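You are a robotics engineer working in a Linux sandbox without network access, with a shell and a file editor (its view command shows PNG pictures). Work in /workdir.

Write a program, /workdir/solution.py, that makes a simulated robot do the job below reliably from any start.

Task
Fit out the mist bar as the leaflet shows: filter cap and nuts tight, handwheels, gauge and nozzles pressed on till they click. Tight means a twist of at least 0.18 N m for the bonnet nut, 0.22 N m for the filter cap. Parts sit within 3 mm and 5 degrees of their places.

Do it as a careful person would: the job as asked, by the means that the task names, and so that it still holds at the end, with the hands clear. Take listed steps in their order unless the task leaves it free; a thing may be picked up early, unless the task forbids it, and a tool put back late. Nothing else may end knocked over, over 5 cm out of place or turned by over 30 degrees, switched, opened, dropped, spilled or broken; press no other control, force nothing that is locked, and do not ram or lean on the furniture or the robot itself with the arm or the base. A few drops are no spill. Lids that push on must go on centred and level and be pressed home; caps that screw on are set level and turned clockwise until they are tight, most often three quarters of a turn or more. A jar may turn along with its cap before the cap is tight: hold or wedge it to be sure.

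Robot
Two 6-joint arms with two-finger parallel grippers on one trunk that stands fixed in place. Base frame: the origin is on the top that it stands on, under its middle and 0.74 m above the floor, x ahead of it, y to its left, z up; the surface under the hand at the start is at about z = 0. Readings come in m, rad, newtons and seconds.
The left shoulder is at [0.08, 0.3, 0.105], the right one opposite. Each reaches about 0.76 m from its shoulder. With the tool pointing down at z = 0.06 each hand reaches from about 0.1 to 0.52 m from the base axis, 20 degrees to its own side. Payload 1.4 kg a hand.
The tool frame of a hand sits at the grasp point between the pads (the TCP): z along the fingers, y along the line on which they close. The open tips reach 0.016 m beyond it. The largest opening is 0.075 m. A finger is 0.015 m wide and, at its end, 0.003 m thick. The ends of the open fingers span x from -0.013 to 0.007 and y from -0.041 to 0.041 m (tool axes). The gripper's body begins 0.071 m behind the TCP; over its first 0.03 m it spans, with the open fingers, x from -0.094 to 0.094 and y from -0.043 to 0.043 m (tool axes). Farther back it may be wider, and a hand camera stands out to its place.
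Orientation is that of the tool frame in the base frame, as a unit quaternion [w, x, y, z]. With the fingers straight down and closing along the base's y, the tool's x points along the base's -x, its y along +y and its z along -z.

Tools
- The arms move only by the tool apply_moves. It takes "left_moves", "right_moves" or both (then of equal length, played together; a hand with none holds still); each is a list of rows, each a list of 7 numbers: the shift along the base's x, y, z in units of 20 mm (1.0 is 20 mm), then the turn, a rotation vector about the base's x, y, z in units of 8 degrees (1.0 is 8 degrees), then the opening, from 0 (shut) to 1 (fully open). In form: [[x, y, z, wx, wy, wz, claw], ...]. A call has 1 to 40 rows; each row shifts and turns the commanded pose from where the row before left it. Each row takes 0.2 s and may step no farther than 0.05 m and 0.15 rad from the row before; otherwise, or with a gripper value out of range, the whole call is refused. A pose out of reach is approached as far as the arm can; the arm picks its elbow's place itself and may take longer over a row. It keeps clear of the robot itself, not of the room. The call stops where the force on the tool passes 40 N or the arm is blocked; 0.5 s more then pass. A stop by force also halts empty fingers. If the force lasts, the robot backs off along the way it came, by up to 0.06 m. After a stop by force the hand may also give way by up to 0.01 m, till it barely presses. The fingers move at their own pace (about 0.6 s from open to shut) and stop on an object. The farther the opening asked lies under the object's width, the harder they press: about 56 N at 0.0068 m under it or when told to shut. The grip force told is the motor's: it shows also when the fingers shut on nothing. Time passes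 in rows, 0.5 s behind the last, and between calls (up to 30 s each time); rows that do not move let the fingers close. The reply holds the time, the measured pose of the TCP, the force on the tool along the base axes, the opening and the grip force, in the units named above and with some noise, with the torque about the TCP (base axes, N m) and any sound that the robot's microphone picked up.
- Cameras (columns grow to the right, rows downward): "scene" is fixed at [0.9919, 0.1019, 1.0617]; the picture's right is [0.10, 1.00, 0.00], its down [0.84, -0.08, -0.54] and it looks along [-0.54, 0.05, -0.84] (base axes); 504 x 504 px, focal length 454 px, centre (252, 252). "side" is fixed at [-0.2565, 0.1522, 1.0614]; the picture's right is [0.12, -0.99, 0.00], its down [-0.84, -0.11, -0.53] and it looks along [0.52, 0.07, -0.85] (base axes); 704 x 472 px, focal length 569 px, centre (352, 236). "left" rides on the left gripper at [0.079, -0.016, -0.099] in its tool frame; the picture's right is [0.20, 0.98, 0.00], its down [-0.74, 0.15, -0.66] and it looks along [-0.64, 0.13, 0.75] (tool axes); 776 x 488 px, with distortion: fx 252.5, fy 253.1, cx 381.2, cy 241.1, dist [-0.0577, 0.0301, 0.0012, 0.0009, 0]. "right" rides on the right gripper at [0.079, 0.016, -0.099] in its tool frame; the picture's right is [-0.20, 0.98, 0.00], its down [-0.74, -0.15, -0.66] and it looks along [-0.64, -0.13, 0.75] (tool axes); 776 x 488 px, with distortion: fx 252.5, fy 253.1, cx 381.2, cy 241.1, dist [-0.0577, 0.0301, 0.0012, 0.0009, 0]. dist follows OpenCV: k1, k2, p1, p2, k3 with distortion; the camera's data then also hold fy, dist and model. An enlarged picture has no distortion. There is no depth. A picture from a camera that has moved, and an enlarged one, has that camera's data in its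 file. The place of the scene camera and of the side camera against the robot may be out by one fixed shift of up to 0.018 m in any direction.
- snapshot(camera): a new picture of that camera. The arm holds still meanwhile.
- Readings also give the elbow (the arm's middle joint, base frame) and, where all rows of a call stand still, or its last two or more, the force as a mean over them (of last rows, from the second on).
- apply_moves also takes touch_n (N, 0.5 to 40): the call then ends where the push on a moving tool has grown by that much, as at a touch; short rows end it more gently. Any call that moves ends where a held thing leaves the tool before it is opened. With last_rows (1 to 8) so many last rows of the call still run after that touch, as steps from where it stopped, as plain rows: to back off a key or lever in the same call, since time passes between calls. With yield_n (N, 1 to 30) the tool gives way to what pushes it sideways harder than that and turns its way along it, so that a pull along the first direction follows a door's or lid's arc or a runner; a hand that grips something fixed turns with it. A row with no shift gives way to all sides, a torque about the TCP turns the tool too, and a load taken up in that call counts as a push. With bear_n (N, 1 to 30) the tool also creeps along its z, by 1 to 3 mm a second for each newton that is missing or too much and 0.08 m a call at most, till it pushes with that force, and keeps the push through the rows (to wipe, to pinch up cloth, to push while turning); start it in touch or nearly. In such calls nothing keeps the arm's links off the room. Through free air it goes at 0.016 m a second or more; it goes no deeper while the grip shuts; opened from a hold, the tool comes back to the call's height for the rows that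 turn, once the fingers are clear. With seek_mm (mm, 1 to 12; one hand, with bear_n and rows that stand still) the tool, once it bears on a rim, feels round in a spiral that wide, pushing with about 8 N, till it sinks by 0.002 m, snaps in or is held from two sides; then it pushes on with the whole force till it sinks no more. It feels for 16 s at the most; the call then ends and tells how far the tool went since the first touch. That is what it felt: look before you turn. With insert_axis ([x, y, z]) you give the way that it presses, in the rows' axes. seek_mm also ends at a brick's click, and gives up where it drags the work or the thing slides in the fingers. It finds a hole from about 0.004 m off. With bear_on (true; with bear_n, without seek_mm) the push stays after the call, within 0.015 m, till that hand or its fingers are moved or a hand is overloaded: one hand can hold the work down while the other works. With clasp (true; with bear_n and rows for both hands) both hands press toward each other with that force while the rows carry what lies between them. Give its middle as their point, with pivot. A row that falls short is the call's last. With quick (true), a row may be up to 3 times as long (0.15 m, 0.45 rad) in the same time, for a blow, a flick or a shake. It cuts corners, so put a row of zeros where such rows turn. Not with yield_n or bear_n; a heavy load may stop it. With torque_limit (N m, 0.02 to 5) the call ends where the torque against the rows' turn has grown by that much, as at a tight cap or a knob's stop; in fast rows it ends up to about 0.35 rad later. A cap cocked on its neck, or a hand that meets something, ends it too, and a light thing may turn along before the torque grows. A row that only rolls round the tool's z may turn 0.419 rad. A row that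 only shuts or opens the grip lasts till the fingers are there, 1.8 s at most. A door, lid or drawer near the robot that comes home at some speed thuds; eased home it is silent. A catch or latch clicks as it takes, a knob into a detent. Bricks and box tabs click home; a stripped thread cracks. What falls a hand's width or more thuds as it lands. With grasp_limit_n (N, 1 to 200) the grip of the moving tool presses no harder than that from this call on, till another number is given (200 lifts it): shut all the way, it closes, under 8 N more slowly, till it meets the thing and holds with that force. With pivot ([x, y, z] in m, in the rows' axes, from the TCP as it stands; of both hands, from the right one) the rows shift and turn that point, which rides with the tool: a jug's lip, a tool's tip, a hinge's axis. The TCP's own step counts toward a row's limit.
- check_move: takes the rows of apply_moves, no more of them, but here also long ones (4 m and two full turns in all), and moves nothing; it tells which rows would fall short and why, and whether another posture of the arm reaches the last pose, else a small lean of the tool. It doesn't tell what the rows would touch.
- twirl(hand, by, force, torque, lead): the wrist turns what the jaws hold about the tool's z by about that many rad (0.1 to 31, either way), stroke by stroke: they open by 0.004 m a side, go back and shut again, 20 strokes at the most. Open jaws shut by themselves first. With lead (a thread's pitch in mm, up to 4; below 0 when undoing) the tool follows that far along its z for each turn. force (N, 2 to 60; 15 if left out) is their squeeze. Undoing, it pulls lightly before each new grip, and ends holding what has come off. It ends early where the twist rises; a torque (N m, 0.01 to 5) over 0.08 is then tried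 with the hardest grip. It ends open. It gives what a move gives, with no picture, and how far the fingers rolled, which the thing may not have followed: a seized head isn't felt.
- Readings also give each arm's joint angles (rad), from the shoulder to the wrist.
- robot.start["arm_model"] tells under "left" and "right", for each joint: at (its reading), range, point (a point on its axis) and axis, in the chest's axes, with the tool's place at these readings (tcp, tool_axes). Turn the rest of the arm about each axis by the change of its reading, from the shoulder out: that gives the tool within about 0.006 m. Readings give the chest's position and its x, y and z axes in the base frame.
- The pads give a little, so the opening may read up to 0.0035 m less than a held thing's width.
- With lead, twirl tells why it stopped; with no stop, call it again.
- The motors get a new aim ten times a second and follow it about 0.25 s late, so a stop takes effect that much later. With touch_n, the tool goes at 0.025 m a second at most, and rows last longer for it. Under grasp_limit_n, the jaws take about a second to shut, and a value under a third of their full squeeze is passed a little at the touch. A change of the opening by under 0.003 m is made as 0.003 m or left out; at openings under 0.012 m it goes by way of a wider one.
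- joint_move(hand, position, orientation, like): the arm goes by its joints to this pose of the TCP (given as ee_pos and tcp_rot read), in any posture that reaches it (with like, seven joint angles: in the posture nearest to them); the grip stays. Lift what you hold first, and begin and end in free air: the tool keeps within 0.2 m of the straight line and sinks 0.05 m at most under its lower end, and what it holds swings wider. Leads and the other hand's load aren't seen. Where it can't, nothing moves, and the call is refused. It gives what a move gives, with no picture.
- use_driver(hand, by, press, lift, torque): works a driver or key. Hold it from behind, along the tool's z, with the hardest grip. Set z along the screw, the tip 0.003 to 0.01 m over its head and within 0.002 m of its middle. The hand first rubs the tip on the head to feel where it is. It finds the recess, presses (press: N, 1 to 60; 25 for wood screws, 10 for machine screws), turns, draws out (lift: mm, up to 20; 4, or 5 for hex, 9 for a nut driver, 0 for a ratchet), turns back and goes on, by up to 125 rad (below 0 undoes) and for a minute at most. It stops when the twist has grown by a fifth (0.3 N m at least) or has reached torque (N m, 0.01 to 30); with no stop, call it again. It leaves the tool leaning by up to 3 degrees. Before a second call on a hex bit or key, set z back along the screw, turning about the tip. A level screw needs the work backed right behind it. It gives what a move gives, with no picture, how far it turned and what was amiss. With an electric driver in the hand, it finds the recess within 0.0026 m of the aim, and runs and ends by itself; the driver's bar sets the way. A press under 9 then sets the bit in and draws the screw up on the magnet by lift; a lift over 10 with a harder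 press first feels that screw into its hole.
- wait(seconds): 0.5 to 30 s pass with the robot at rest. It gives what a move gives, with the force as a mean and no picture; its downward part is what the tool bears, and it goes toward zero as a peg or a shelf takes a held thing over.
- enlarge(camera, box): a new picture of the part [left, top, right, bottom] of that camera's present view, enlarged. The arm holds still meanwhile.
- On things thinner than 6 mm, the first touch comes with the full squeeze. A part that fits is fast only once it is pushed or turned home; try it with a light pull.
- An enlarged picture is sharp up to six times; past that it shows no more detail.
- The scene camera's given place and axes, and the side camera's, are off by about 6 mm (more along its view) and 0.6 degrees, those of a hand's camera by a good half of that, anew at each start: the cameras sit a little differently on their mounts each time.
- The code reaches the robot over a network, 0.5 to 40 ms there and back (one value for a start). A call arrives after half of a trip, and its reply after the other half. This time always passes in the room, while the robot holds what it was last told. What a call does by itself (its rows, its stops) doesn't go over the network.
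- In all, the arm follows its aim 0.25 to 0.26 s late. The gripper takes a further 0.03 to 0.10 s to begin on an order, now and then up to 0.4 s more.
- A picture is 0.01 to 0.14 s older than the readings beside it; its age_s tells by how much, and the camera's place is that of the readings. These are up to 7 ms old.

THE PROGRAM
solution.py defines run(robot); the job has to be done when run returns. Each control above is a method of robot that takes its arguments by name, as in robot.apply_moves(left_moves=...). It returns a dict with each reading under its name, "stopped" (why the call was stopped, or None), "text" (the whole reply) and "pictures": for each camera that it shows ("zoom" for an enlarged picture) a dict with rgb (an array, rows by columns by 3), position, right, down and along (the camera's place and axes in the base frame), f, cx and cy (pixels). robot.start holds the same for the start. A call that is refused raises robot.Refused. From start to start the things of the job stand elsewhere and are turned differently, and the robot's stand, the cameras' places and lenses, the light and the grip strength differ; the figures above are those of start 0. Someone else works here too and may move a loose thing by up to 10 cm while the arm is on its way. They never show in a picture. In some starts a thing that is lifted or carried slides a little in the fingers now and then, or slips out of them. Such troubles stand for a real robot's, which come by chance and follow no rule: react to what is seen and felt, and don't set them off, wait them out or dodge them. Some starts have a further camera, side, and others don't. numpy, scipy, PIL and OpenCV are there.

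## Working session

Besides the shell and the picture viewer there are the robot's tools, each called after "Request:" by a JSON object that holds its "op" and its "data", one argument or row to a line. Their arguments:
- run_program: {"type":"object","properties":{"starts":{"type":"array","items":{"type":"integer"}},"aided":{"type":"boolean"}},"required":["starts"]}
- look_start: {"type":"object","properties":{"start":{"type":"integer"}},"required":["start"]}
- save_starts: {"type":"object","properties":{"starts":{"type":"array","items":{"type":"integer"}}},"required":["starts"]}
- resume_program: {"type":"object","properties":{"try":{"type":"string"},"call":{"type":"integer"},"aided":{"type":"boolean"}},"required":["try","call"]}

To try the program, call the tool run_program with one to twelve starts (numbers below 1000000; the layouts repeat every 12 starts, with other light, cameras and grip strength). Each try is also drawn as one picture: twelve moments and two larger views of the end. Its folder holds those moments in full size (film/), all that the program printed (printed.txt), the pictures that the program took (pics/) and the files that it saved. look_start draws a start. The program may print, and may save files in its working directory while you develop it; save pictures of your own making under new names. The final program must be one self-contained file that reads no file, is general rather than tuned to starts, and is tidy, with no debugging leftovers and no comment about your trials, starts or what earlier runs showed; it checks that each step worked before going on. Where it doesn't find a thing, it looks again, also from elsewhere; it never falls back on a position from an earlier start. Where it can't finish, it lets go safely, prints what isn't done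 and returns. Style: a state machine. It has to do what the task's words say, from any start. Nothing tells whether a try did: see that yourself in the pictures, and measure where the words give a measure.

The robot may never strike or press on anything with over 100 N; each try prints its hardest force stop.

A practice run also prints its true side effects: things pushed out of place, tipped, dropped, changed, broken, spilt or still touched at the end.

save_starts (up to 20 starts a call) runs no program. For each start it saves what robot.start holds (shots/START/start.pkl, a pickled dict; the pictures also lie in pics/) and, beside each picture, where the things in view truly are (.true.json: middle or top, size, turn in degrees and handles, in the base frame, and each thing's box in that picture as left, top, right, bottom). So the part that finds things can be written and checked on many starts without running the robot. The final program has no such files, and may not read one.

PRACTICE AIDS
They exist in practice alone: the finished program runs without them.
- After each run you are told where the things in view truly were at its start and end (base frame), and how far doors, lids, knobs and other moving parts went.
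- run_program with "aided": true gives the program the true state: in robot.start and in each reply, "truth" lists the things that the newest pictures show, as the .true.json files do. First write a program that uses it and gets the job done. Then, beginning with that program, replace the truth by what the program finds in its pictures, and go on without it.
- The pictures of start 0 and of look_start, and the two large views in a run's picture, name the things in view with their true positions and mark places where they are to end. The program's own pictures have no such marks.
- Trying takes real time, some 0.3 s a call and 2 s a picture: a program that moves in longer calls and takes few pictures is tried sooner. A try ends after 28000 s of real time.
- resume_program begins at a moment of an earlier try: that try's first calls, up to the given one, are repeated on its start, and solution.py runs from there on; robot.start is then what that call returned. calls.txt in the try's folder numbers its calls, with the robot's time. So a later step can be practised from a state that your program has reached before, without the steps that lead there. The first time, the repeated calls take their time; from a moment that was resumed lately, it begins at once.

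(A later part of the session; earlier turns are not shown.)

```bash
cd /workdir; cat src/g_arm.py
```

```text
# ---------------------------------------------------------------- arms

VERBOSE = False  #D
OPEN = 0.075
FAST, SLOW = 0.04, 0.01
STIFFNESS = np.array([80.0, 80, 80, 10, 10, 10])
FRICTION, FRICTION_PER_LOAD = np.array([8, 5, 9, 10, 12, 11]) * MM, np.array([2, 2, 1.5, 7, 7, 7]) * MM
FLEX = np.array([1.1, 1.0, 3.0, 5.0]) * MM
PLAY = np.array([3.5, 1, 0.4, 1, 1, 1.6]) * MM


class Calibration:
    """A Kalman filter for the place of the bar, and for each arm's joint offsets, camera mount and give under load."""

    def __init__(self):
        self.state = np.r_[np.zeros(3), np.zeros(12), FLEX, np.zeros(12), FLEX]
        self.loosen()

    def loosen(self):
        arm = [0.01, 0.012, 0.02, 0.03, 0.03, 0.06] + [0.004] * 3 + [0.006] * 3 + [0.0004, 0.0005, 0.003, 0.003]
        self.doubt = np.diag(np.r_[0.02, 0.02, 0.06, arm, arm] ** 2)

    @staticmethod
    def span(side):
        return np.arange(16) + (3 if side == "left" else 19)

    def bar(self, state=None):
        x, y, yaw = (self.state if state is None else state)[:3]
        return frame(rot_z(yaw), (x, y, 0))

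    def learn(self, view, solids, seen, others, noise, guess=None):
        """Fits solids to a view; `seen` gives their pose as a function of the state. Returns the fit if it is sound."""
        pose = seen(self.state)
        slopes = np.array([step_between(pose, seen(self.state + step)) for step in np.eye(len(self.state)) * 1e-6]).T / 1e-6
        doubt = slopes @ self.doubt @ slopes.T + noise
        reach = np.clip(2.5 * math.sqrt(np.linalg.eigvalsh(doubt[:3, :3])[-1]), 2 * MM, 10 * MM)
        fit = Fit(view, Body(solids, pose), others, doubt, reach, guess(pose, reach) if guess else None)
        if fit.match < 0.45 or fit.points < 30:
            return None
        softening = np.linalg.inv(np.eye(6) + fit.knowledge @ noise)
        self.doubt = np.linalg.inv(np.linalg.inv(self.doubt) + slopes.T @ softening @ fit.knowledge @ slopes)
        self.doubt = (self.doubt + self.doubt.T) / 2
        self.state = self.state + self.doubt @ slopes.T @ softening @ fit.evidence
        return fit


class Arm:
    """One arm. Poses and joint angles are the true ones as far as the calibration knows them; the aim that is
    sent to the motors leads them by each joint's sag, friction and play."""

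    def __init__(self, robot, side, calibration):
        self.robot, self.side, self.calibration = robot, side, calibration
        self.lens = robot.start["pictures"][side]
        self.read, self.play = None, np.zeros(6)
        self.sag, self.stickiness, self.push, self.lead = np.zeros(6), np.ones(6), np.zeros(6), np.zeros(6)
        self.take(robot.start)
        self.aim, self.opening, self.adrift, self.heard = self.read.copy(), OPEN, False, ""
        self.mount = inverse(tool_pose(side, self.read)) @ picture_pose(self.lens)
        self.held = None

    def take(self, reply):
        """Keeps the readings of a reply."""
        side, sign = self.side, -SIDES[self.side]
        q = reply[side + "_joint angles"]
        rough = np.array([sign * q[0], q[1], q[3], q[4], sign * (q[5] - math.pi / 2), sign * q[6]])
        slopes = jacobian(side, rough)[:3]
        read = rough + slopes.T @ np.linalg.solve(slopes @ slopes.T + 0.12 ** 2 * np.eye(3), reply[side + "_ee_pos"] - tool_pose(side, rough)[:3, 3])
        if self.read is not None:
            self.play = np.clip(self.play - (read - self.read), -PLAY, PLAY)
        self.read, self.gap = read, reply[side + "_finger_gap"]
        self.wrench = np.r_[reply[side + "_contact_force"], reply[side + "_torque"]]
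        self.reply = reply

    def bias(self, torques, state=None):
        """How far the joints are beyond their readings when they bear these torques."""
        own = (self.calibration.state if state is None else state)[self.calibration.span(self.side)]
        return own[:6] + np.r_[0, own[12:], 0] * torques

    def true(self, reading, state=None):
        return reading + self.bias(gravity(self.side, reading), state)

    def load(self, joints, push):
        """The joint torques that make a push: a force, and its moment about the base's origin."""
        return jacobian(self.side, joints).T @ np.r_[push[:3], push[3:] - np.cross(tool_pose(self.side, joints)[:3, 3], push[:3])]

    @property
    def joints(self):
        return self.read + self.play + self.bias(gravity(self.side, self.read) - self.load(self.read, self.push))

    @property
    def pose(self):
        return tool_pose(self.side, self.joints)

    def camera_in_tool(self, state=None):
        state = self.calibration.state if state is None else state
        return stepped(self.mount, state[self.calibration.span(self.side)[6:12]])

    def camera(self, reading, state=None):
        return tool_pose(self.side, self.true(reading, state)) @ self.camera_in_tool(state)

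    def rows_to(self, aims):
        rows, last = [], self.aim
        for aim in aims:
            span = step_between(*tool_pose(self.side, np.array([last, aim])))
            count = 1 + int(max(norm(span[:3]) / 0.042, norm(span[3:]) / 0.13, np.abs(aim - last).max() / 0.2))
            poses = tool_pose(self.side, np.linspace(last, aim, count + 1))
            rows += [np.r_[step_between(a, b) / np.repeat([0.02, 8 * DEG], 3), self.opening / OPEN].tolist()
                     for a, b in zip(poses, poses[1:])]
            last = aim
        return rows

    def anchor(self):
        """After a call that was cut short the motors' aim is unknown: sets it to where the arm is."""
        if self.adrift:
            self.aim, self.adrift = self.read.copy(), False
            pose = tool_pose(self.side, self.aim)
            turn = np.roll(Rotation.from_matrix(pose[:3, :3]).as_quat(), 1)
            try:
                self.take(self.robot.joint_move(hand=self.side, position=pose[:3, 3].tolist(), orientation=turn.tolist(),
                                                like=self.reply[self.side + "_joint angles"]))
            except self.robot.Refused:
                self.adrift = True

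    def send(self, aims, opening=None, **options):
        """Plays aims (joint angles as read) as rows. Tells whether all of them were played."""
        self.anchor()
        self.opening = self.opening if opening is None else float(np.clip(opening, 0, OPEN))
        rows, self.aim = self.rows_to(aims), aims[-1]
        for first in range(0, len(rows), 40):
            reply = self.robot.apply_moves(**{self.side + "_moves": rows[first:first + 40]}, **options)
            self.take(reply)
            self.heard += " ".join(line for line in reply["text"].splitlines() if "sound" in line or "heard" in line)
            if reply["stopped"] or "out of reach" in reply["text"]:
                note('cut short:', reply['stopped'], [l for l in reply['text'].splitlines() if 'reach' in l])  #D
                self.aim, self.adrift, self.push = self.read.copy(), True, np.zeros(6)
                return False
        return True

    def reaches(self, path):
        """Asks the robot whether it would follow a path of joint angles without meeting itself."""
        self.anchor()
        rows = self.rows_to([joints - self.bias(gravity(self.side, joints)) for joints in path])
        return "every row is in reach" in self.robot.check_move(**{self.side + "_moves": rows[:40]})["text"]

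    def follow(self, *legs, rest=2, free=True, push=(0,) * 6, **options):
        """Goes along legs, each a path of joint angles and its pace in metres a row, while its push (a force, and
        its moment about the base's origin) changes to the one given. In free air it learns the joints' friction."""
        self.anchor()
        goals, push = [self.joints], np.array(push, float)
        for path, pace in legs:
            goals += list(eased(self.side, np.r_[goals[-1:], np.atleast_2d(path)], pace))
        ramp = 1 + int(norm(push[:3] - self.push[:3]) / 3)
        goals += goals[-1:] * max(ramp + 1 - len(goals), 0)
        aims, last, turned, way, slack = [], goals[0], goals[0], np.zeros(6), -self.play
        for row, goal in enumerate(goals[1:], 1):
            moved = np.abs(goal - last) > 1.5 * MM
            turned = np.where(moved & (np.sign(goal - last) != way), last, turned)
            way, last = np.where(moved, np.sign(goal - last), way), np.where(moved, goal, last)
            slack = np.where(way == 0, slack, way * PLAY)
            load = self.load(goal, self.push + (push - self.push) * min(row / ramp, 1))
            borne = gravity(self.side, goal) - load
            friction = FRICTION + FRICTION_PER_LOAD * np.abs(borne)
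            self.lead = way * friction * self.stickiness
            aims.append(goal - self.bias(borne) + self.sag + slack + self.lead + load / STIFFNESS)
        self.push = push
        played = self.send(aims + aims[-1:] * rest + [aims[-1] - self.lead], **options)
        short = (goals[-1] - self.joints) * (np.abs(goals[-1] - turned) > 12 * MM) * np.abs(way)
        note('   short', short * 1e3, 'way', way.astype(int), 'free' if free else '') if VERBOSE else 0  #D
        if played and free and goals[-1][2] > 1.1:
            short = np.clip(short, -8 * MM, 8 * MM)
            self.sag = np.clip(self.sag + 0.15 * short, -0.01, 0.01)
            self.stickiness = np.clip(self.stickiness + 0.15 * way * short / friction, 0.5, 1.8)
        return played

    def exerted(self):
        """The force and the torque (about the TCP) that the joints' springs put on the tool."""
        return np.linalg.lstsq(jacobian(self.side, self.joints).T, STIFFNESS * (self.aim - self.read - self.sag), rcond=1e-3)[0]

    def dip(self, point, depth):
        """Lowers a point of the tool by the shoulder joint alone; the others stick and keep it on its way."""
        return self.follow((self.joints + np.eye(6)[1] * depth / -self.slopes(point)[2, 1], 0.004), free=False)

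    def slopes(self, point):
        """How a point of the tool moves with each joint."""
        slopes = jacobian(self.side, self.joints)
        return slopes[:3] + np.cross(slopes[3:].T, self.pose[:3, :3] @ point).T

    def line_to(self, pose, start=None):
        """The joint angles along a straight line to a pose of the tool."""
        start = self.pose if start is None else start
        span = step_between(start, pose)
        count = 1 + int(max(norm(span[:3]) / 0.004, norm(span[3:]) / 0.04))
        return solve_joints(self.side, np.array([stepped(start, span * (i + 1) / count) for i in range(count)]))[0]

    def go(self, pose, pace=0.015, **options):
        return self.follow((self.line_to(pose), pace), **options)

    def unswung(self, pose, point):
        """A pose, leaned a little about a point of the tool where that spares a move of the base joint, which has much play."""
        swing, wrist, pivot = self.joints[0], carry(pose, -TCP), carry(pose, point)
        sideways = np.array([-math.sin(swing), math.cos(swing), 0])
        axis = np.cross(wrist - pivot, sideways)
        lean = -axis * ((wrist - shoulder(self.side)) @ sideways) / (axis @ axis)
        return frame(rot_vec(lean), pivot) @ shifted(pose, -pivot) if norm(lean) < 1.3 * DEG else pose

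    def nudge(self, point, goal, within):
        """Turns the wrist, which moves more finely than the arm, till a dip would take a point of the tool to a goal."""
        for _ in range(5):
            slopes, miss = self.slopes(point), goal - carry(self.pose, point)
            turn = np.linalg.solve(slopes[:, [1, 3, 4]].T @ slopes[:, [1, 3, 4]] + 0.01 ** 2 * np.eye(3), slopes[:, [1, 3, 4]].T @ miss)[1:]
            if norm((miss - slopes[:, 1] * miss[2] / slopes[2, 1])[:2]) < within:
                return True
            if not self.follow((self.joints + np.r_[0, 0, 0, np.clip(turn, -0.03, 0.03), 0], FAST)):
                break
        return False

    def grip(self, opening, **options):
        """Works the fingers while the arm stands still."""
        self.anchor()
        self.send([self.aim] * 3, opening, **options)

    def look(self, points=None, margin=0.01):
        """A picture from the hand, enlarged on some points if any are given."""
        height, width = self.lens["rgb"].shape[:2]
        reading = self.read + self.play
        pose = self.camera(reading)
        low, high = np.zeros(2), np.array([width, height], float)
        if points is not None:
            local = carry(inverse(pose), np.atleast_2d(points))
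            depth = np.maximum(local[:, 2:], 0.03)
            slope = np.clip(local[:, :2] / depth, -1.5, 1.5)
            square = (slope ** 2).sum(1, keepdims=True)
            k1, k2 = self.lens["dist"][:2]
            pixels = slope * (1 + k1 * square + k2 * square ** 2) * self.lens["f"] + [self.lens["cx"], self.lens["cy"]]
            rim = margin / depth * self.lens["f"]
            first, last = (pixels - rim).min(0), (pixels + rim).max(0)
            half = high / 2 * np.clip(((last - first) / high).max(), 1 / 6, 1)
            middle = np.clip((first + last) / 2, half, high - half)
            low, high = np.maximum(middle - half, 0), np.minimum(middle + half, high)
        reply = self.robot.enlarge(camera=self.side, box=[*map(float, low), *map(float, high)])
        view = View(reply["pictures"]["zoom"], pose)
        view.arm, view.reading, view.gap = self, reading, self.gap
        return view


def pushing(point, force, twist=0.0):
    """A downward push at a point, with a clockwise twist."""
    return -np.r_[force * UP, np.cross(point, force * UP) + twist * UP]


def eased(side, path, pace):
    """The rows that lead along a path of joint angles, beginning and ending gently."""
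    travel = np.linalg.norm(np.diff(tool_pose(side, path)[:, :3, 3], axis=0), axis=1)
    along = np.r_[0, np.cumsum(np.maximum(travel, 0.3 * np.linalg.norm(np.diff(path, axis=0), axis=1)) + 1e-9)]
    count = math.ceil(along[-1] / pace) + 2 * (along[-1] > pace)
    steps = np.minimum(np.minimum(np.arange(count) + 1, count - np.arange(count)), 3)
    return np.array([np.interp(np.cumsum(steps) / steps.sum() * along[-1], along, angles) for angles in path.T]).T


def picture_pose(picture):
    axes = np.c_[picture["right"], picture["down"], picture["along"]]
    return frame(Rotation.from_matrix(axes).as_matrix(), picture["position"])
```

```bash
cd /workdir; cat src/h_find.py
```

```text
# ---------------------------------------------------------------- what is where

POSTURE_NOISE = doubt_of(0.7 * MM, 0.17 * DEG)
CELLS = np.array(list(itertools.product(np.arange(-0.6, 0.72, 0.025), np.arange(-0.37, 0.31, 0.025), [0.01])))


class Thing:
    """A loose thing, where it was last seen, and how far off that may be."""

    def __init__(self, kind, pose):
        self.kind, self.solids, self.pose = kind, kind.solids, pose
        self.blur, self.sightings, self.failures = 0.01, 0, []

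    @property
    def middle(self):
        return carry(self.pose, self.kind.middle)

    @property
    def lying(self):
        return abs(self.pose[2, 2]) < 0.7


class Scene:
    """The arms, the bar with what has been fitted to it, and the loose things."""

    def __init__(self, robot):
        self.calibration = Calibration()
        self.arms = [Arm(robot, side, self.calibration) for side in SIDES]
        self.loose, self.fitted, self.astray = [], [], set()
        self.unseen = np.ones(len(CELLS))
        self.floor = 0.1

    @property
    def bar(self):
        return self.calibration.bar()

    def all_of(self, kind):
        return [thing for thing in self.loose if thing.kind is kind]

    def other(self, arm):
        return self.arms[arm is self.arms[0]]

    def look(self, arm, points=None, margin=0.01):
        view = arm.look(points, margin)
        view.other_joints = self.other(arm).joints
        return view

    def robot_in(self, view):
        """The robot's own bodies as they stood when a picture was taken."""
        arm, other = view.arm, self.other(view.arm)
        tool = view.pose @ inverse(arm.camera_in_tool())
        bodies = [Body(fingers(view.gap) + PALM, tool), Body(STAND, np.eye(4))]
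        for side, joints in ((arm.side, arm.true(view.reading)), (other.side, view.other_joints)):
            links = link_poses(side, joints)
            bodies += [Body(ARM_FOOT, frame(None, shoulder(side) * [1, 1, 0]))] + [Body(solids, links[i]) for i, solids in LIMBS]
        bodies.append(Body(fingers(OPEN) + PALM + WRIST, links[-1]))
        return bodies + ([Body(arm.held.solids, tool @ arm.held.in_tool)] if arm.held else [])

    def fixed(self, bar):
        return [Body(BAR + HOSE + WALL, bar)] + [Body(thing.solids, bar @ thing.pose) for thing in self.fitted]

    def see_fingers(self, view):
        """Learns the camera's mount from the fingers in a picture."""
        arm = view.arm
        return self.calibration.learn(view, fingers(view.gap), lambda state: view.pose @ inverse(arm.camera_in_tool(state)),
                                      [Body(PALM, view.pose @ inverse(arm.camera_in_tool()))], doubt_of(0.3 * MM, 0.25 * DEG))

    def spot_bar(self, views):
        """Finds the bar by its row of coloured sockets."""
        best, found = 0.0, None
        for view in views:
            backdrop = Backdrop(view, self.robot_in(view))
            blue, orange = ([view.on_level(pixel, 0.045)[0] for pixel, _, _ in backdrop.spots(HUES.index(hue), 2.5 * MM)]
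                            for hue in ("blue", "orange"))
            for a, b, end in itertools.product(blue, orange, (0, 3)):
                if abs(norm(a - b) - 0.07) < 0.018:
                    along = (b - a) * (1 if end == 0 else -1)
                    pose = frame(rot_z(math.atan2(along[1], along[0])), a * [1, 1, 0]) @ inverse(at_mm(*NOZZLES_AT[end][0]))
                    pose = backdrop.slide(BAR_SKIN, pose, 0.015, 5 * DEG, (0.07, 0.03, 0))
                    (gain,), (agree,), (seen,) = backdrop.rate(BAR_SKIN, pose[None])
                    if agree > 0.3 and seen > 0.5 and gain * agree > best:
                        best, found = gain * agree, pose
        if found is not None:
            self.calibration.state[:3] = *found[:2, 3], math.atan2(found[1, 0], found[0, 0])
        return found is not None

    def see_bar(self, view):
        """Learns from the bar in a picture, and shifts the view so that it agrees with the bar's pose."""
        def seen(state):
            return view.pose @ inverse(view.arm.camera(view.reading, state)) @ self.calibration.bar(state)

        def guess(pose, reach):
            return pose if reach < 6 * MM else Backdrop(view, others).slide(BAR_SKIN, pose, 3 * reach, 4 * DEG, (0.05, 0.03, 0))

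        view.pose = view.arm.camera(view.reading)
        others = self.robot_in(view) + self.fixed(self.bar)[1:] + [Body(HOSE, self.bar)] + self.loose
        fit = self.calibration.learn(view, BAR, seen, others, POSTURE_NOISE, guess)
        view.pose = view.arm.camera(view.reading) if fit is None else self.bar @ inverse(fit.pose) @ view.pose
        view.slip = view.arm.camera(view.reading) @ inverse(view.pose)
        return fit

    def resting_doubt(self, thing):
        """How a thing at rest may differ from its pose: freely along its level, but little in height and tilt
        unless it may be leaning on something."""
        if not isinstance(thing.kind, PartKind):
            return doubt_of([0.01, 0.01, 1 * MM], [0.3 * DEG, 0.3 * DEG, 6 * DEG])
        if not thing.lying:
            return doubt_of([5 * MM, 5 * MM, 1 * MM], 0.3 * DEG)
        props = obstacles_of(Body(BAR + HOSE, self.bar)) + [o for t in self.loose if t.kind in FIXTURES for o in obstacles_of(t)]
        leaning = clearance(placed(thing.pose, part_balls(thing.kind)), props) < 3 * MM
        return doubt_of([5 * MM, 5 * MM, (6 if leaning else 1) * MM], [(8 if leaning else 0.5) * DEG] * 2 + [10 * DEG])

    def measure(self, view, thing, others):
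        """Fits a resting thing to a view."""
        far = norm(thing.middle - view.pose[:3, 3])
        fit = Fit(view, thing, others, self.resting_doubt(thing), 2 * MM + 3 * far / view.f)
        sound = fit.match > 0.4 and fit.points > 6
        if sound:
            thing.pose, thing.blur = fit.pose, blur_at(view, thing)
        return sound

    def see_seat(self, view, seat):
        """Shifts a view so that it agrees with the post of a seat and with what stands on it. Tells whether that worked."""
        def here(pose):
            return norm(pose[:2, 3] - seat.pose[:2, 3]) < 5 * MM and pose[2, 2] > 0.9

        solids = [solid for solid in BAR if isinstance(solid, Lathe) and here(solid.pose)]
        others = [Body([solid for solid in BAR + HOSE + WALL if solid not in solids], self.bar)] + self.robot_in(view) + self.loose
        others += [Body(thing.solids, self.bar @ thing.pose) for thing in self.fitted if not here(thing.pose)]
        solids += [thing.solids[0].moved(thing.pose) for thing in self.fitted if here(thing.pose)]
        mouth = self.bar @ shifted(seat.pose, (seat.entry - seat.home) * UP)
        fit = Fit(view, Body(solids, self.bar), others, doubt_about(mouth, self.bar, 1.2 * MM, 0.3 * DEG), 4 * MM)
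        note('seat', round(fit.match, 2), round(fit.points), (carry(inverse(mouth) @ fit.pose @ inverse(self.bar), mouth[:3, 3])) * 1e3)  #D
        shot(view, 'seat', [Body(solids, fit.pose)], others)  #D
        if fit.match > 0.35 and fit.points > 15:
            view.pose = self.bar @ inverse(fit.pose) @ view.pose
            view.slip = view.arm.camera(view.reading) @ inverse(view.pose)
        return fit.match > 0.35 and fit.points > 15

    def see_held(self, view):
        """Fits the held part to a view. Tells whether that worked."""
        arm, held = view.arm, view.arm.held
        tool = view.pose @ inverse(arm.camera_in_tool())
        others = self.robot_in(view)[:-1] + self.fixed(self.bar) + self.loose
        pose = tool @ held.in_tool
        for wide in (1, 3):
            doubt = doubt_about(tool @ frame(None, (0, 0, 0.009)), pose, np.array([1.5 * wide, 0.5, 1.5 * wide]) * MM, np.array([1, 4 * wide, 1]) * DEG)
            fit = Fit(view, Body(held.solids, pose), others, doubt, 3 * MM * wide)
            note('held', wide, round(fit.match, 2), round(fit.points), step_between(held.in_tool, inverse(tool) @ fit.pose) * 1e3)  #D
            shot(view, 'held', [Body(held.solids, fit.pose)], others)  #D
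            if fit.match > 0.45 and fit.points > 15:
                held.in_tool = inverse(tool) @ fit.pose
                return True
        return False

    def notice(self, view, groups=(FIXTURES, PARTS)):
        """Follows up the known loose things in a picture, and looks for new ones."""
        fixed = self.robot_in(view) + self.fixed(self.bar)
        backdrop = Backdrop(view, fixed)
        for kinds in groups:
            known = [thing for thing in self.loose if thing.kind in kinds]
            for thing in sorted(known, key=lambda thing: norm(thing.middle - view.pose[:3, 3])):
                if self.follow_up(backdrop, thing, fixed):
                    backdrop.add(thing, thing.kind)
                else:
                    self.loose.remove(thing)
            for hue in dict.fromkeys(kind.hue for kind in kinds):
                self.discover(backdrop, [kind for kind in kinds if kind.hue == hue], fixed)
        for rack, ring in itertools.product(self.all_of(SMALL_RACK), self.all_of(RING)):
            if carry(inverse(rack.pose), ring.middle)[0] < 0 and ring.pose[2, 3] > 0.9 * PEG_STEP:
                rack.pose = rack.pose @ frame(rot_z(math.pi))
        if PARTS in groups:
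            self.cover(backdrop)

    def cover(self, backdrop):
        """Notes which places of the table a picture has shown."""
        view, cells = backdrop.view, carry(self.bar, CELLS)
        sight = sight_of(view, cells)
        pixels = np.where(sight[:, None] > 0, view.project(cells)[0], 0).astype(int) // backdrop.GRAIN
        bare = backdrop.paint[pixels[:, 1], pixels[:, 0]] == PAINT["table"]
        self.unseen *= 1 - sight * np.where(bare, 0.95, 0.4)

    def beside(self, thing):
        return [other for other in self.loose if other is not thing and norm(other.middle - thing.middle) < other.kind.reach + thing.kind.reach + 0.08]

    def follow_up(self, backdrop, thing, fixed):
        """Tells whether a thing may still be where it was, and takes its pose from this picture if that is the better one."""
        view, kind = backdrop.view, thing.kind
        blur = blur_at(view, thing)
        _, (agree,), (seen,) = backdrop.rate(kind.skin, thing.pose[None])
        if seen < 0.45 or blur > 0.008:
            return True
        pose = thing.pose
        if agree < 0.8:
            pose = backdrop.slide(kind.skin, pose, 1.5 * (thing.blur + blur), 5 * DEG * (thing.lying or kind in FIXTURES), kind.middle)
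            agree = backdrop.rate(kind.skin, pose[None])[1][0]
        if agree < (0.6 if kind in FIXTURES else 0.25):
            return seen < 0.7 or blur > max(2.5 * thing.blur, 0.004)
        thing.sightings += 1
        if blur < 1.1 * thing.blur and seen > 0.6:
            before, thing.pose = thing.pose, pose
            if not self.measure(view, thing, fixed + self.beside(thing)):
                thing.pose = before
        return True

    def discover(self, backdrop, kinds, fixed):
        """Tries the kinds of one hue on each spot of that hue that nothing known explains."""
        view, tried = backdrop.view, []
        for _ in range(12):
            spots = [spot for spot in backdrop.spots(kinds[0].hue, 0.3 * min(kind.spot for kind in kinds))
                     if all(norm(spot[0] - pixel) > 4 for pixel in tried) and on_top(self.bar, spot[2])]
            if not spots:
                return
            pixel, size, place = max(spots, key=lambda spot: spot[1])
            tried.append(pixel)
            guesses = [self.guess(backdrop, kind, rest, level, pixel) for kind in kinds if 0.3 < size / kind.spot < 7
                       for rest, level in self.ways_to_rest(kind, place)]
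            for _, thing in sorted(filter(None, guesses), key=lambda guess: -guess[0])[:2]:
                if self.measure(view, thing, fixed + self.beside(thing)) and self.admit(thing):
                    backdrop.add(thing, thing.kind)
                    break

    def level_at(self, place):
        """The height of the table, the plate or the rack under a place."""
        tops = obstacles_of(Body(BAR[:1], self.bar)) + [obstacles_of(rack)[0] for rack in self.loose if rack.kind in RACKS]
        return max([2 * top.half[2] for top in tops if top.distance(np.array([[*place[:2], top.pose[2, 3]]]))[0] < 0], default=0.0)

    def ways_to_rest(self, kind, place):
        """The rests and levels in which a kind is looked for near a place: the unusual ones only if one has gone astray."""
        ways = [(kind.rests[0], PEG_STEP * (kind is RING))]
        if kind in self.astray or kind in (BLUE, ORANGE):
            ways += [(rest, level) for rest in kind.rests for level in {0.0, self.level_at(place)}][kind is not RING:]
        return ways

    def admit(self, thing):
        """Takes in a new thing unless it would be inside another; of two that clash, the one seen better stays."""
        def depth_in(body):
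            points = carry(thing.pose, thing.kind.skin.points[::3])
            return -min(obstacle.distance(points).min() for obstacle in obstacles_of(body))

        if max(map(depth_in, self.fixed(self.bar))) > 4 * MM + thing.blur:
            return False
        leaflets = [Body(EASEL, leaflet.pose) for leaflet in self.all_of(LEAFLET)]
        if thing.kind in PARTS and any(under(easel, thing.middle) for easel in leaflets):
            return False
        clashes = [other for other in self.beside(thing) if (other.kind in PARTS) == (thing.kind in PARTS) and (
            depth_in(other) > 3 * MM or norm(other.middle - thing.middle) < 0.7 * min(other.kind.reach, thing.kind.reach))]
        if any(other.blur * (1.2 if other.kind is thing.kind else 0.6) < thing.blur for other in clashes):
            return any(other.kind is thing.kind for other in clashes)
        self.loose = [other for other in self.loose if other not in clashes] + [thing]
        if thing.kind is LEAFLET:
            self.loose = [other for other in self.loose if other is thing or not under(Body(EASEL, thing.pose), other.middle)]
        return True

    def guess(self, backdrop, kind, rest, level, pixel):
        """The pose in which a kind, resting in one way, best explains a spot, if that is a likely one."""
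        view, skin = backdrop.view, kind.skin
        round_ = isinstance(kind, PartKind) and abs(rest[2, 2]) > 0.7
        poses = frames(turns(2, np.arange(0, 360, 360 if round_ else 15) * DEG), [0, 0, level]) @ rest
        keys = np.flatnonzero(LIKENESS[skin.paint, kind.hue] > 0)
        keys = keys[np.linspace(0, len(keys) - 1, 60 if round_ else 16).astype(int)]
        points = skin.points[keys] @ np.swapaxes(poses[:, :3, :3], 1, 2) + poses[:, None, :3, 3]
        shifts = view.on_level(np.tile(pixel, (points[..., 0].size, 1)), points[..., 2].ravel()) - points.reshape(-1, 3)
        poses = frames(np.eye(3), shifts) @ poses.repeat(len(keys), 0)
        pose = poses[np.argmax(backdrop.rate(skin, poses)[0])]
        pose = backdrop.slide(skin, pose, 0.3 * kind.reach, 0 if round_ else 8 * DEG, kind.middle)
        (gain,), (agree,), (seen,) = backdrop.rate(skin, pose[None])
        thing = Thing(kind, pose)
        if agree < 0.5 or seen < 0.55 or gain < 0.25 * backdrop.area(skin, pose) or blur_at(view, thing) > 0.008:
            return None
        if level not in (0, PEG_STEP) and abs(level - self.level_at(thing.middle)) > 2 * MM:
            return None
        return gain * agree * (1 if rest is kind.rests[0] else 0.85), thing


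def on_top(bar, place):
    x, y, _ = carry(inverse(bar), place)
    return -0.7 < x < 0.8 and -0.42 < y < 0.33 and place[2] < 0.03


def under(body, place):
    return obstacles_of(body)[0].distance(place[None])[0] < 0


def blur_at(view, thing):
    """How far off a thing's place may be when it is taken from this view."""
    toward = view.pose[:3, 3] - thing.middle
    return 0.4 * MM + norm(toward) * (0.002 + 0.7 / view.f) / max(unit(toward)[2], 0.2) ** 0.7


def sight_of(view, cells):
    """How well (0 to 1) a view shows each of some places on the table."""
    pixels, depth = view.project(cells)
    toward = view.pose[:3, 3] - cells
    across, down = np.abs(pixels[:, 0] / view.width - 0.5), pixels[:, 1] / view.height
    shown = view.shows(pixels, 20) & (depth > 0.03) & ((down < 0.4) | (across > 0.3))
    return shown * np.minimum(toward[:, 2] / (toward ** 2).sum(1) / 2.2, 1) ** 2
```

```bash
cd /workdir; cat src/c_models.py; cat src/i_plan.py; cat src/f_room.py
```

```text
# ---------------------------------------------------------------- the things of the job (sizes in mm)

class Kind:
    """A kind of loose thing: its shape, how many there are, the hue by which it is spotted and half the width of
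    that spot, and the poses in which it rests on a level top."""

    def __init__(self, name, solids, count, hue, spot, rests, spacing):
        self.name, self.solids, self.count, self.rests = name, solids, count, rests
        self.hue, self.spot = HUES.index(hue), spot * MM
        self.skin = Skin(solids, spacing * MM)
        self.middle = (self.skin.points.min(0) + self.skin.points.max(0)) / 2
        self.reach = float(np.linalg.norm(self.skin.points - self.middle, axis=1).max())


class PartKind(Kind):
    """A turned part. `holds` are the round stretches (radius, from, to) by which it is gripped. Each of its `rests`, the
    usual one first, is the tilt of its axis and the height of its foot."""

    def __init__(self, name, outline, count, hue, spot, holds, rests):
        shape = Lathe(outline)
        self.radius, self.height = shape.rz.max(0)
        self.holds = np.array(holds) * MM
        rests = [frame(rot_y(tilt * DEG), (0, 0, height * MM)) for tilt, height in rests]
        super().__init__(name, [shape], count, hue, spot, rests, 1.6 + self.radius / MM / 6)


def nozzle(colour):
    outline = [(0, 0, "black"), (4, 0), (5, 1), (5, 14), (8, 14), (8, 18), (5.9, 20), (5.9, 59.7, colour), (10, 59.7),
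               (10, 72.5), (5, 78), (2.6, 78, "brass"), (1.6, 80), (0, 80)]
    return PartKind(colour + " nozzle", outline, 2, colour, 8, [(5.9, 21, 59), (10, 59.7, 72.5)], [(87.4, 7.3), (0, 0)])


SCREEN = PartKind("filter screen", [
    (0, 0, "yellow"), (15, 0), (15.4, 0.5), (15.4, 6.8), (14.6, 6.8, "mesh"), (14.6, 55.3, "yellow"), (15.4, 55.3), (15.4, 61.5),
    (15, 62), (11.3, 62, "brass bore"), (11.3, 55, "bore"), (11.3, 20), (0, 20)], 1, "yellow", 4, [(15.3, 0, 62)], [(0, 0), (90, 15.4)])
RING = PartKind("sealing ring", [
    (22, 0, "green side"), (26.7, 0), (27.4, 0.7), (27.4, 5.3, "green"), (26.7, 6), (22.7, 6), (22, 5.3, "green side"), (22, 0)],
    1, "green", 3, [(27.4, 0, 6)], [(0, 0)])
CAP = PartKind("filter cap", [
    (22, 0, "black"), (27.2, 0), (27.2, 29), (26.7, 29), (26.7, 33.3, "black top"), (25.5, 34.8), (0, 34.8)],
    1, "dark", 22, [(27.2, 0, 33)], [(0, 0), (180, 34.8), (90, 27.2)])
CARTRIDGE = PartKind("cartridge", [
    (0, 0, "steel"), (7, 0), (8, 1), (8, 6.3, "rubber"), (8, 8.2, "steel"), (8, 18.2, "rubber"), (8, 20.1, "steel"), (8, 25.6, "brass"),
    (11.3, 25.6), (11.3, 28.7), (5.9, 28.7), (5.9, 56.7), (4.6, 58), (0, 58)], 4, "yellow", 7, [(5.9, 29, 57), (8, 1, 25)], [(0, 0), (82.6, 7.9)])
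NUT = PartKind("bonnet nut", [
    (13, 0, "black"), (18.2, 0), (18.2, 11), (17.8, 11), (17.8, 14.8, "black top"), (6.6, 15.1, "black"), (6.6, 12), (13, 12), (13, 0)],
    4, "dark", 10, [(18.1, 0, 15)], [(0, 0), (180, 15.1), (90, 18.1)])
WHEEL = PartKind("handwheel", [
    (6, 0, "red side"), (19, 0), (18.9, 12.4, "red"), (8, 14.7, "white"), (0, 14.7)], 4, "red", 7, [(19, 0, 12.4)], [(0, 0), (180, 14.7), (90, 19)])
GAUGE = PartKind("gauge", [
    (0, 0, "brass"), (3.8, 0), (4.8, 1), (4.8, 15.4), (7.9, 15.4), (7.9, 29.4, "chrome"), (20.8, 29.4), (20.8, 45.3, "grey"),
    (18.5, 46.7, "white"), (0, 46.7)], 1, "white", 9, [(20.8, 29.4, 45.3)], [(0, 0), (180, 46.7), (61, 4), (90, 20.8)])
BLUE, ORANGE = nozzle("blue"), nozzle("orange")

FILTER_AT, GAUGE_AT = (-135, 0), (-67, 0)
VALVES_AT = [(70 * i, 0) for i in range(4)]
NOZZLES_AT = [((70 * i, 66), kind) for i, kind in enumerate((BLUE, ORANGE, ORANGE, BLUE))]


class Seat:
    """Where a part goes: its place on the bar, the heights of its foot at which it clears what stands there, enters
    and is home, and whether it is laid in, pressed or screwed (with the twist that makes it tight)."""

    def __init__(self, kind, at, over, entry, home, fixing, twist=0.0):
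        self.kind, self.pose, self.fixing, self.twist = kind, at_mm(*at, home), fixing, twist
        self.over, self.entry, self.home = over * MM, entry * MM, home * MM


STEPS = [[Seat(SCREEN, FILTER_AT, 84, 84, 40, "lay")], [Seat(RING, FILTER_AT, 102, 84, 64.5, "lay")],
         [Seat(CAP, FILTER_AT, 102, 84, 70.5, "screw", 0.22)], [Seat(CARTRIDGE, at, 64, 64, 40.5, "lay") for at in VALVES_AT],
         [Seat(NUT, at, 98.5, 86.5, 55, "screw", 0.18) for at in VALVES_AT], [Seat(WHEEL, at, 98.5, 98.5, 88.5, "press") for at in VALVES_AT],
         [Seat(GAUGE, GAUGE_AT, 54, 54, 38.6, "press")], [Seat(kind, at, 48, 48, 34, "press") for at, kind in NOZZLES_AT]]


def post(at, body, shoulder_z, neck, top, bore, depth, paint="grey"):
    inner = "bore" if paint == "grey" else paint + " bore"
    return Lathe([(0, 9.6, "grey"), (body, 9.6), (body, shoulder_z - 0.6), (body - 0.6, shoulder_z), (neck, shoulder_z + 0.01, paint),
                  (neck, top - 0.6), (neck - 0.6, top), (bore + 1.3, top), (bore, top - 1.3, inner), (bore, top - depth),
                  (0, top - depth)], at_mm(*at))


BAR = [block((-179.5, 249.5), (-40, 94), (0, 9.6), "plate"), rod(11.3, (-135, 0, 22.1), (235, 0, 22.1), "grey"),
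       post(FILTER_AT, 27.7, 64.5, 21.5, 84, 16.3, 45), post(GAUGE_AT, 12.7, 39, 11, 54, 5.3, 14, "brass"),
       *(post(at, 16.7, 50.5, 12.4, 64, 8.4, 20) for at in VALVES_AT),
       *(post(at, 11.7, 32, 11, 48, 5.3, 14, kind.name.split()[0]) for at, kind in NOZZLES_AT),
       *(rod(7.3, (x, 10, 20.3), (x, 66, 20.3), "grey") for x, _ in VALVES_AT)]
HOSE = [rod(9, a, b, "hose") for a, b in itertools.pairwise(
    [(-135, 20, 22), (-137, 65, 21), (-152, 100, 15), (-196, 155, 9), (-215, 220, 9), (-222, 340, 9)])]
WALL = [block((-900, 1000), (480, 560), (0, 900), "unknown")]
BAR_SKIN = Skin(BAR, 14 * MM)
SHEET = Hull(list(itertools.product((-208, 208), (0, 4), (0, 298))), "paper", frame(rot_x(-30.2 * DEG), (0, 0, 7 * MM)))
EASEL = [block((-205, 205), (10, 200), (-10, 100), "unknown")]
LEAFLET = Kind("leaflet", [SHEET], 1, "white", 25, [np.eye(4)], 18)
BIG_RACK = Kind("big rack", [block((-94, 94), (-55, 55), (0, 24), "wood")], 1, "wood", 22, [np.eye(4)], 9)
PEG = Lathe([(0, 20, "wood side"), (25, 20), (25, 28), (18.8, 28), (18.8, 33, "wood"), (17.8, 34), (0, 34)], at_mm(30, 0))
SMALL_RACK = Kind("ring rack", [block((-70, 70), (-31, 31), (0, 20), "wood"), PEG], 1, "wood", 18, [np.eye(4)], 7)
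RACKS, PEG_STEP = (BIG_RACK, SMALL_RACK), 28 * MM
FIXTURES = (LEAFLET, *RACKS)
PARTS = (WHEEL, BLUE, ORANGE, SCREEN, CARTRIDGE, GAUGE, RING, CAP, NUT)

STAND = [rod(54, (0, 0, 0), (0, 0, 60), "unknown"), rod(40, (0, 0, 60), (0, 0, 110), "unknown"), rod(22, (0, 0, 110), (0, 0, 1000), "unknown")]
ARM_FOOT = [block((-37, 37), (-101, 101), (0, 20), "unknown"), rod(40, (0, 0, 20), (0, 0, 105), "unknown")]
LIMBS = ((1, [rod(46, (0, 0, -35), (0, 0, 300), "unknown")]), (2, [rod(42, (-55, 0, -20), (-60, 0, 280), "unknown")]))
WRIST = [rod(60, (-35, 0, -260), (-35, 0, -70), "unknown"), rod(18, (0, 0, -115), (100, 0, -108), "unknown")]

FINGER_CUTS = ((14.2, 5.6, -6.5, -0.1, 2.9), (-12.6, 5.7, -29.6, 0.7, 7.7), (-56, 6.1, -66.9, 3.5, 25.6))
FINGERS = [(side, [(x, side * y, z) for z, front, back, inner, outer in FINGER_CUTS[k:k + 2] for x in (front, back) for y in (inner, outer)])
           for side in (1, -1) for k in (0, 1)]
PALM = [block((-97, 10), (-70, 70), (-95, -55), "unknown"), block((-97, 0), (-50, 50), (-150, -95), "unknown")]


def fingers(gap):
    return [Hull(corners, "finger", frame(None, (0, side * gap / 2, 0))) for side, corners in FINGERS]


# ---------------------------------------------------------------- routes

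PARKED = np.array([0, -0.72, 1.85, 1.44, 0, 0])


class Room:
    """What one arm has to keep clear of."""

    def __init__(self, scene, arm, leave_out=()):
        self.scene, self.arm, self.side = scene, arm, arm.side
        other = scene.other(arm)
        links = link_poses(other.side, other.joints)
        robot = [Body(STAND, np.eye(4)), Body(ARM_FOOT, frame(None, shoulder(other.side) * [1, 1, 0])),
                 Body(PALM + WRIST + fingers(OPEN), links[-1])] + [Body(solids, links[i]) for i, solids in LIMBS]
        self.robot = [obstacle for body in robot for obstacle in obstacles_of(body, 3 * MM)]
        self.foot = obstacles_of(Body(ARM_FOOT, frame(None, shoulder(arm.side) * [1, 1, 0])), 3 * MM)
        bar = scene.bar
        self.things = obstacles_of(Body(BAR, bar)) + obstacles_of(Body(HOSE + WALL, bar), 3 * MM)
        for thing in scene.fitted:
            self.things += [] if thing in leave_out else obstacles_of(Body(thing.solids, bar @ thing.pose))
        for thing in scene.loose:
            self.things += [] if thing in leave_out else obstacles_of(thing, 0.6 * thing.blur + 2 * MM * (thing.kind is LEAFLET))
        if not scene.all_of(LEAFLET):
            self.things += obstacles_of(Body(LEAFLET.solids, bar @ at_mm(40, 150)), 0.04) + obstacles_of(Body(LEAFLET.solids, bar @ at_mm(40, 220)), 0.06)

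    def from_robot(self, joints, tool_balls):
        """The clearance between the hand and the rest of the robot."""
        links = link_poses(self.side, joints)
        hand = placed(links[-1], tool_balls)
        local = (hand[..., :3] - links[1][..., None, :3, 3]) @ links[1][..., :3, :3]
        local[..., 2] -= np.clip(local[..., 2], 0, 0.26)
        own = (np.linalg.norm(local, axis=-1) - hand[..., 3] - 0.05).min(-1)
        return np.minimum(own, np.minimum(clearance(hand, self.foot, 0.05), clearance(arm_balls(self.side, joints, tool_balls), self.robot, 0.05)))

    def clear(self, joints, tool_balls):
        """The clearance of each set of joint angles from things, and its height over the table."""
        balls = arm_balls(self.side, joints, tool_balls)
        return (np.minimum(clearance(balls, self.things), self.from_robot(joints, tool_balls)),
                height_over_table(balls[..., :len(tool_balls), :]) - self.scene.floor)

    def tool_balls(self):
        arm = self.arm
        balls = hand_balls(self.side, max(arm.gap, arm.opening))
        return np.r_[balls, placed(arm.held.in_tool, part_balls(arm.held.kind))] if arm.held else balls

    def route(self, start, goal):
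        """Joint angles to pass on a free way between two sets of them, or None."""
        balls, chance = self.tool_balls(), np.random.default_rng(0)
        ends = np.array([start, goal])
        spare, places = np.minimum(*self.clear(ends, balls)), tool_pose(self.side, ends)[:, :3, 3]

        def free(a, b):
            joints = np.linspace(a, b, 2 + int(np.abs(b - a) @ [40, 40, 35, 20, 15, 10]))
            away = np.linalg.norm(tool_pose(self.side, joints)[:, None, :3, 3] - places, axis=-1)
            needed = np.minimum((spare - 1.5 * MM + 0.15 * away).min(1), 0.022)
            return (np.minimum(joints - LOWEST, HIGHEST - joints) > -0.03).all() and (np.minimum(*self.clear(joints, balls)) > needed).all()

        if free(start, goal):
            return [goal]
        exits = [[], []]
        for attempt in range(70):
            for end, found, others in zip(ends, exits, exits[::-1]):
                via = end - [0, 0.12 * (attempt + 1), 0, 0, 0, 0] if attempt < 4 else (
                    end + (PARKED * [0, 1, 1, 1, 1, 1] + end * [1, 0, 0, 0, 0, 0] - end) * chance.uniform(0, 0.9)
                    + chance.normal(size=6) * [0.2, 0.15, 0.3, 0.2, 0.2, 0.3] - [0, 0.1, 0.15, 0, 0, 0])
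                via = np.clip(via, LOWEST + 0.03, HIGHEST - 0.03)
                if free(end, via):
                    found.append(via)
                    for across in [ends[int(found is exits[0])]] + others[-3:]:
                        if free(via, across):
                            path = [via, across] if found is exits[0] else [across, via]
                            return [q for q in path if q is not start and norm(q - start) > 1e-9 and norm(q - goal) > 1e-9] + [goal]
        return None

    def travel(self, goal, before=(), after=(), **options):
        """Takes the arm to joint angles by a free way, between other legs. Tells whether it got there."""
        arm = self.arm
        start = np.atleast_2d(before[-1][0])[-1] if before else arm.joints
        vias = self.route(start, goal)
        if vias is None:
            return False
        legs = [*before, *((via, FAST) for via in vias), *after]
        corners = np.array([arm.joints] + [np.atleast_2d(path)[-1] for path, _ in legs])
        dense = np.concatenate([np.linspace(a, b, 9)[1:] for a, b in zip(corners, corners[1:])])
        if self.from_robot(dense, self.tool_balls()).min() < 0.04 and not arm.reaches(dense):
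            return False
        return arm.follow(*legs, **options)

    def outlooks(self, chance, count=400):
        """Postures, high and clear of everything, from which the hand may look at the table."""
        joints = chance.uniform([-1.7, -0.6, 0.6, 0.6, -0.7, -1.9], [1.7, 1.0, 2.3, 1.45, 0.7, 1.9], (count, 6))
        joints = joints[tool_pose(self.side, joints)[:, 2, 2] < -0.45]
        beside, height = self.clear(joints, self.tool_balls())
        return joints[(beside > 0.028) & (height > 0.025) & (height + self.scene.floor > 0.1)]

    def camera_view(self, joints):
        return View(self.arm.lens, tool_pose(self.side, joints) @ self.arm.camera_in_tool())


# ---------------------------------------------------------------- clearance

def balls_along(start, end, radius, last=None):
    """Balls (middle and radius, from mm) that fill a rod or a cone."""
    last = radius if last is None else last
    count = 1 + math.ceil(norm(np.subtract(end, start)) / max(0.55 * (radius + last), 3.5))
    return np.linspace([*start, radius], [*end, last], count) * MM


FINGER_BALLS = np.concatenate([
    balls_along((6.5, 1.5, 14.5), (6.5, 2.5, -5), 1.6, 2.6), balls_along((0, 1.5, 14.5), (-3, 2.5, -5), 1.6, 2.6),
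    balls_along((-6.5, 1.5, 14.5), (-23, 2.5, -5), 1.6, 2.6), balls_along((5, 4, -10), (4, 6, -25), 4, 6),
    balls_along((-25, 4, -10), (-36, 6, -25), 4, 6), balls_along((-10, 4, -10), (-16, 6, -25), 4, 6),
    balls_along((2, 9, -35), (0, 15, -54), 9, 14), balls_along((-44, 8, -36), (-88, 8, -60), 8, 7),
    balls_along((-25, 15, -52), (-60, 15, -56), 14, 12), balls_along((6, 27, -60), (-88, 22, -61), 6)])
PALM_BALLS = np.concatenate([
    *(balls_along((x, -34, -80), (x, 34, -80), 14) for x in (-6, -32, -58, -81)),
    balls_along((-44, 0, -105), (-44, 0, -150), 31), balls_along((-80, 0, -100), (-80, 0, -106), 17)])
CAMERA_BALLS = np.concatenate([balls_along((-5, 4, -119), (72, 15, -112), 7), [[0.086, 0.017, -0.108, 0.016]]])
ARM_BALLS = ((1, balls_along((0, 0, 60), (0, 0, 264), 42)), (2, balls_along((-55, 0, 30), (-60, 0, 245), 36)),
             (3, balls_along((0, 0, 0), (0, 0, 74), 40)))


def hand_balls(side, gap):
    finger = FINGER_BALLS + [0, gap / 2, 0, 0]
    return np.r_[finger, finger * [1, -1, 1, 1], PALM_BALLS, CAMERA_BALLS * [1, -SIDES[side], 1, 1]]


def part_balls(kind):
    """Balls that roughly fill a part."""
    balls = []
    for radius, low, high in kind.solids[0].drums:
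        size = np.clip((high - low) / 2, 3 * MM, radius)
        turn = np.arange(10) * math.pi / 5 if radius - size > 1.5 * MM else np.zeros(1)
        for z in np.linspace(min(low + size, (low + high) / 2), max(high - size, (low + high) / 2), math.ceil((high - low) / size / 1.5)):
            out = (radius - size) * (len(turn) > 1)
            balls += [(out * math.cos(a), out * math.sin(a), z, radius - out) for a in turn]
    return np.array(balls)


def placed(poses, balls):
    """Balls carried to each of the poses."""
    middles = balls[:, :3] @ np.swapaxes(poses[..., :3, :3], -1, -2) + poses[..., None, :3, 3]
    return np.concatenate([middles, np.broadcast_to(balls[:, 3:], middles.shape[:-1] + (1,))], -1)


def arm_balls(side, joints, tool_balls):
    poses = link_poses(side, joints)
    return np.concatenate([placed(poses[-1], tool_balls)] + [placed(poses[i], balls) for i, balls in ARM_BALLS], -2)


class Obstacle:
    """A box (three half sizes) or a drum about its z (radius and half height), with a margin for doubt."""

    def __init__(self, pose, half, margin=0.0):
        self.pose, self.half, self.margin = pose, np.array(half, float), margin
        self.extent = np.abs(pose[:3, :3]) @ self.half[[0, -2, -1]] + margin

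    def distance(self, points):
        local = (points - self.pose[:3, 3]) @ self.pose[:3, :3]
        if len(self.half) == 2:
            local = np.c_[np.hypot(local[:, 0], local[:, 1]), local[:, 2]]
        over = np.abs(local) - self.half
        return np.linalg.norm(np.maximum(over, 0), axis=1) + np.minimum(over.max(1), 0) - self.margin


def obstacles_of(body, margin=0.0):
    found = []
    for solid in body.solids:
        pose = body.pose @ solid.pose
        if isinstance(solid, Hull):
            found.append(Obstacle(pose @ frame(None, solid.middle), np.ptp(solid.corners, axis=0) / 2, margin))
        else:
            found += [Obstacle(pose @ frame(None, (0, 0, (low + high) / 2)), (radius, (high - low) / 2), margin)
                      for radius, low, high in solid.drums]
    return found


def clearance(balls, obstacles, most=0.03):
    """The least distance between each set of balls and the obstacles, up to `most`."""
    flat = balls.reshape(-1, 4)
    least = np.full(len(flat), most)
    low, high = (flat[:, :3] - flat[:, 3:] - most).T.copy(), (flat[:, :3] + flat[:, 3:] + most).T.copy()
    lowest, highest = low.min(1), high.max(1)
    for obstacle in obstacles:
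        a, b = obstacle.pose[:3, 3] - obstacle.extent, obstacle.pose[:3, 3] + obstacle.extent
        if (b < lowest).any() or (a > highest).any():
            continue
        near = np.flatnonzero((low[0] < b[0]) & (high[0] > a[0]) & (low[1] < b[1]) & (high[1] > a[1]) & (low[2] < b[2]))
        if len(near):
            least[near] = np.minimum(least[near], obstacle.distance(flat[near, :3]) - flat[near, 3])
    return least.reshape(balls.shape[:-1]).min(-1)


def height_over_table(balls):
    return (balls[..., 2] - balls[..., 3]).min(-1)
```

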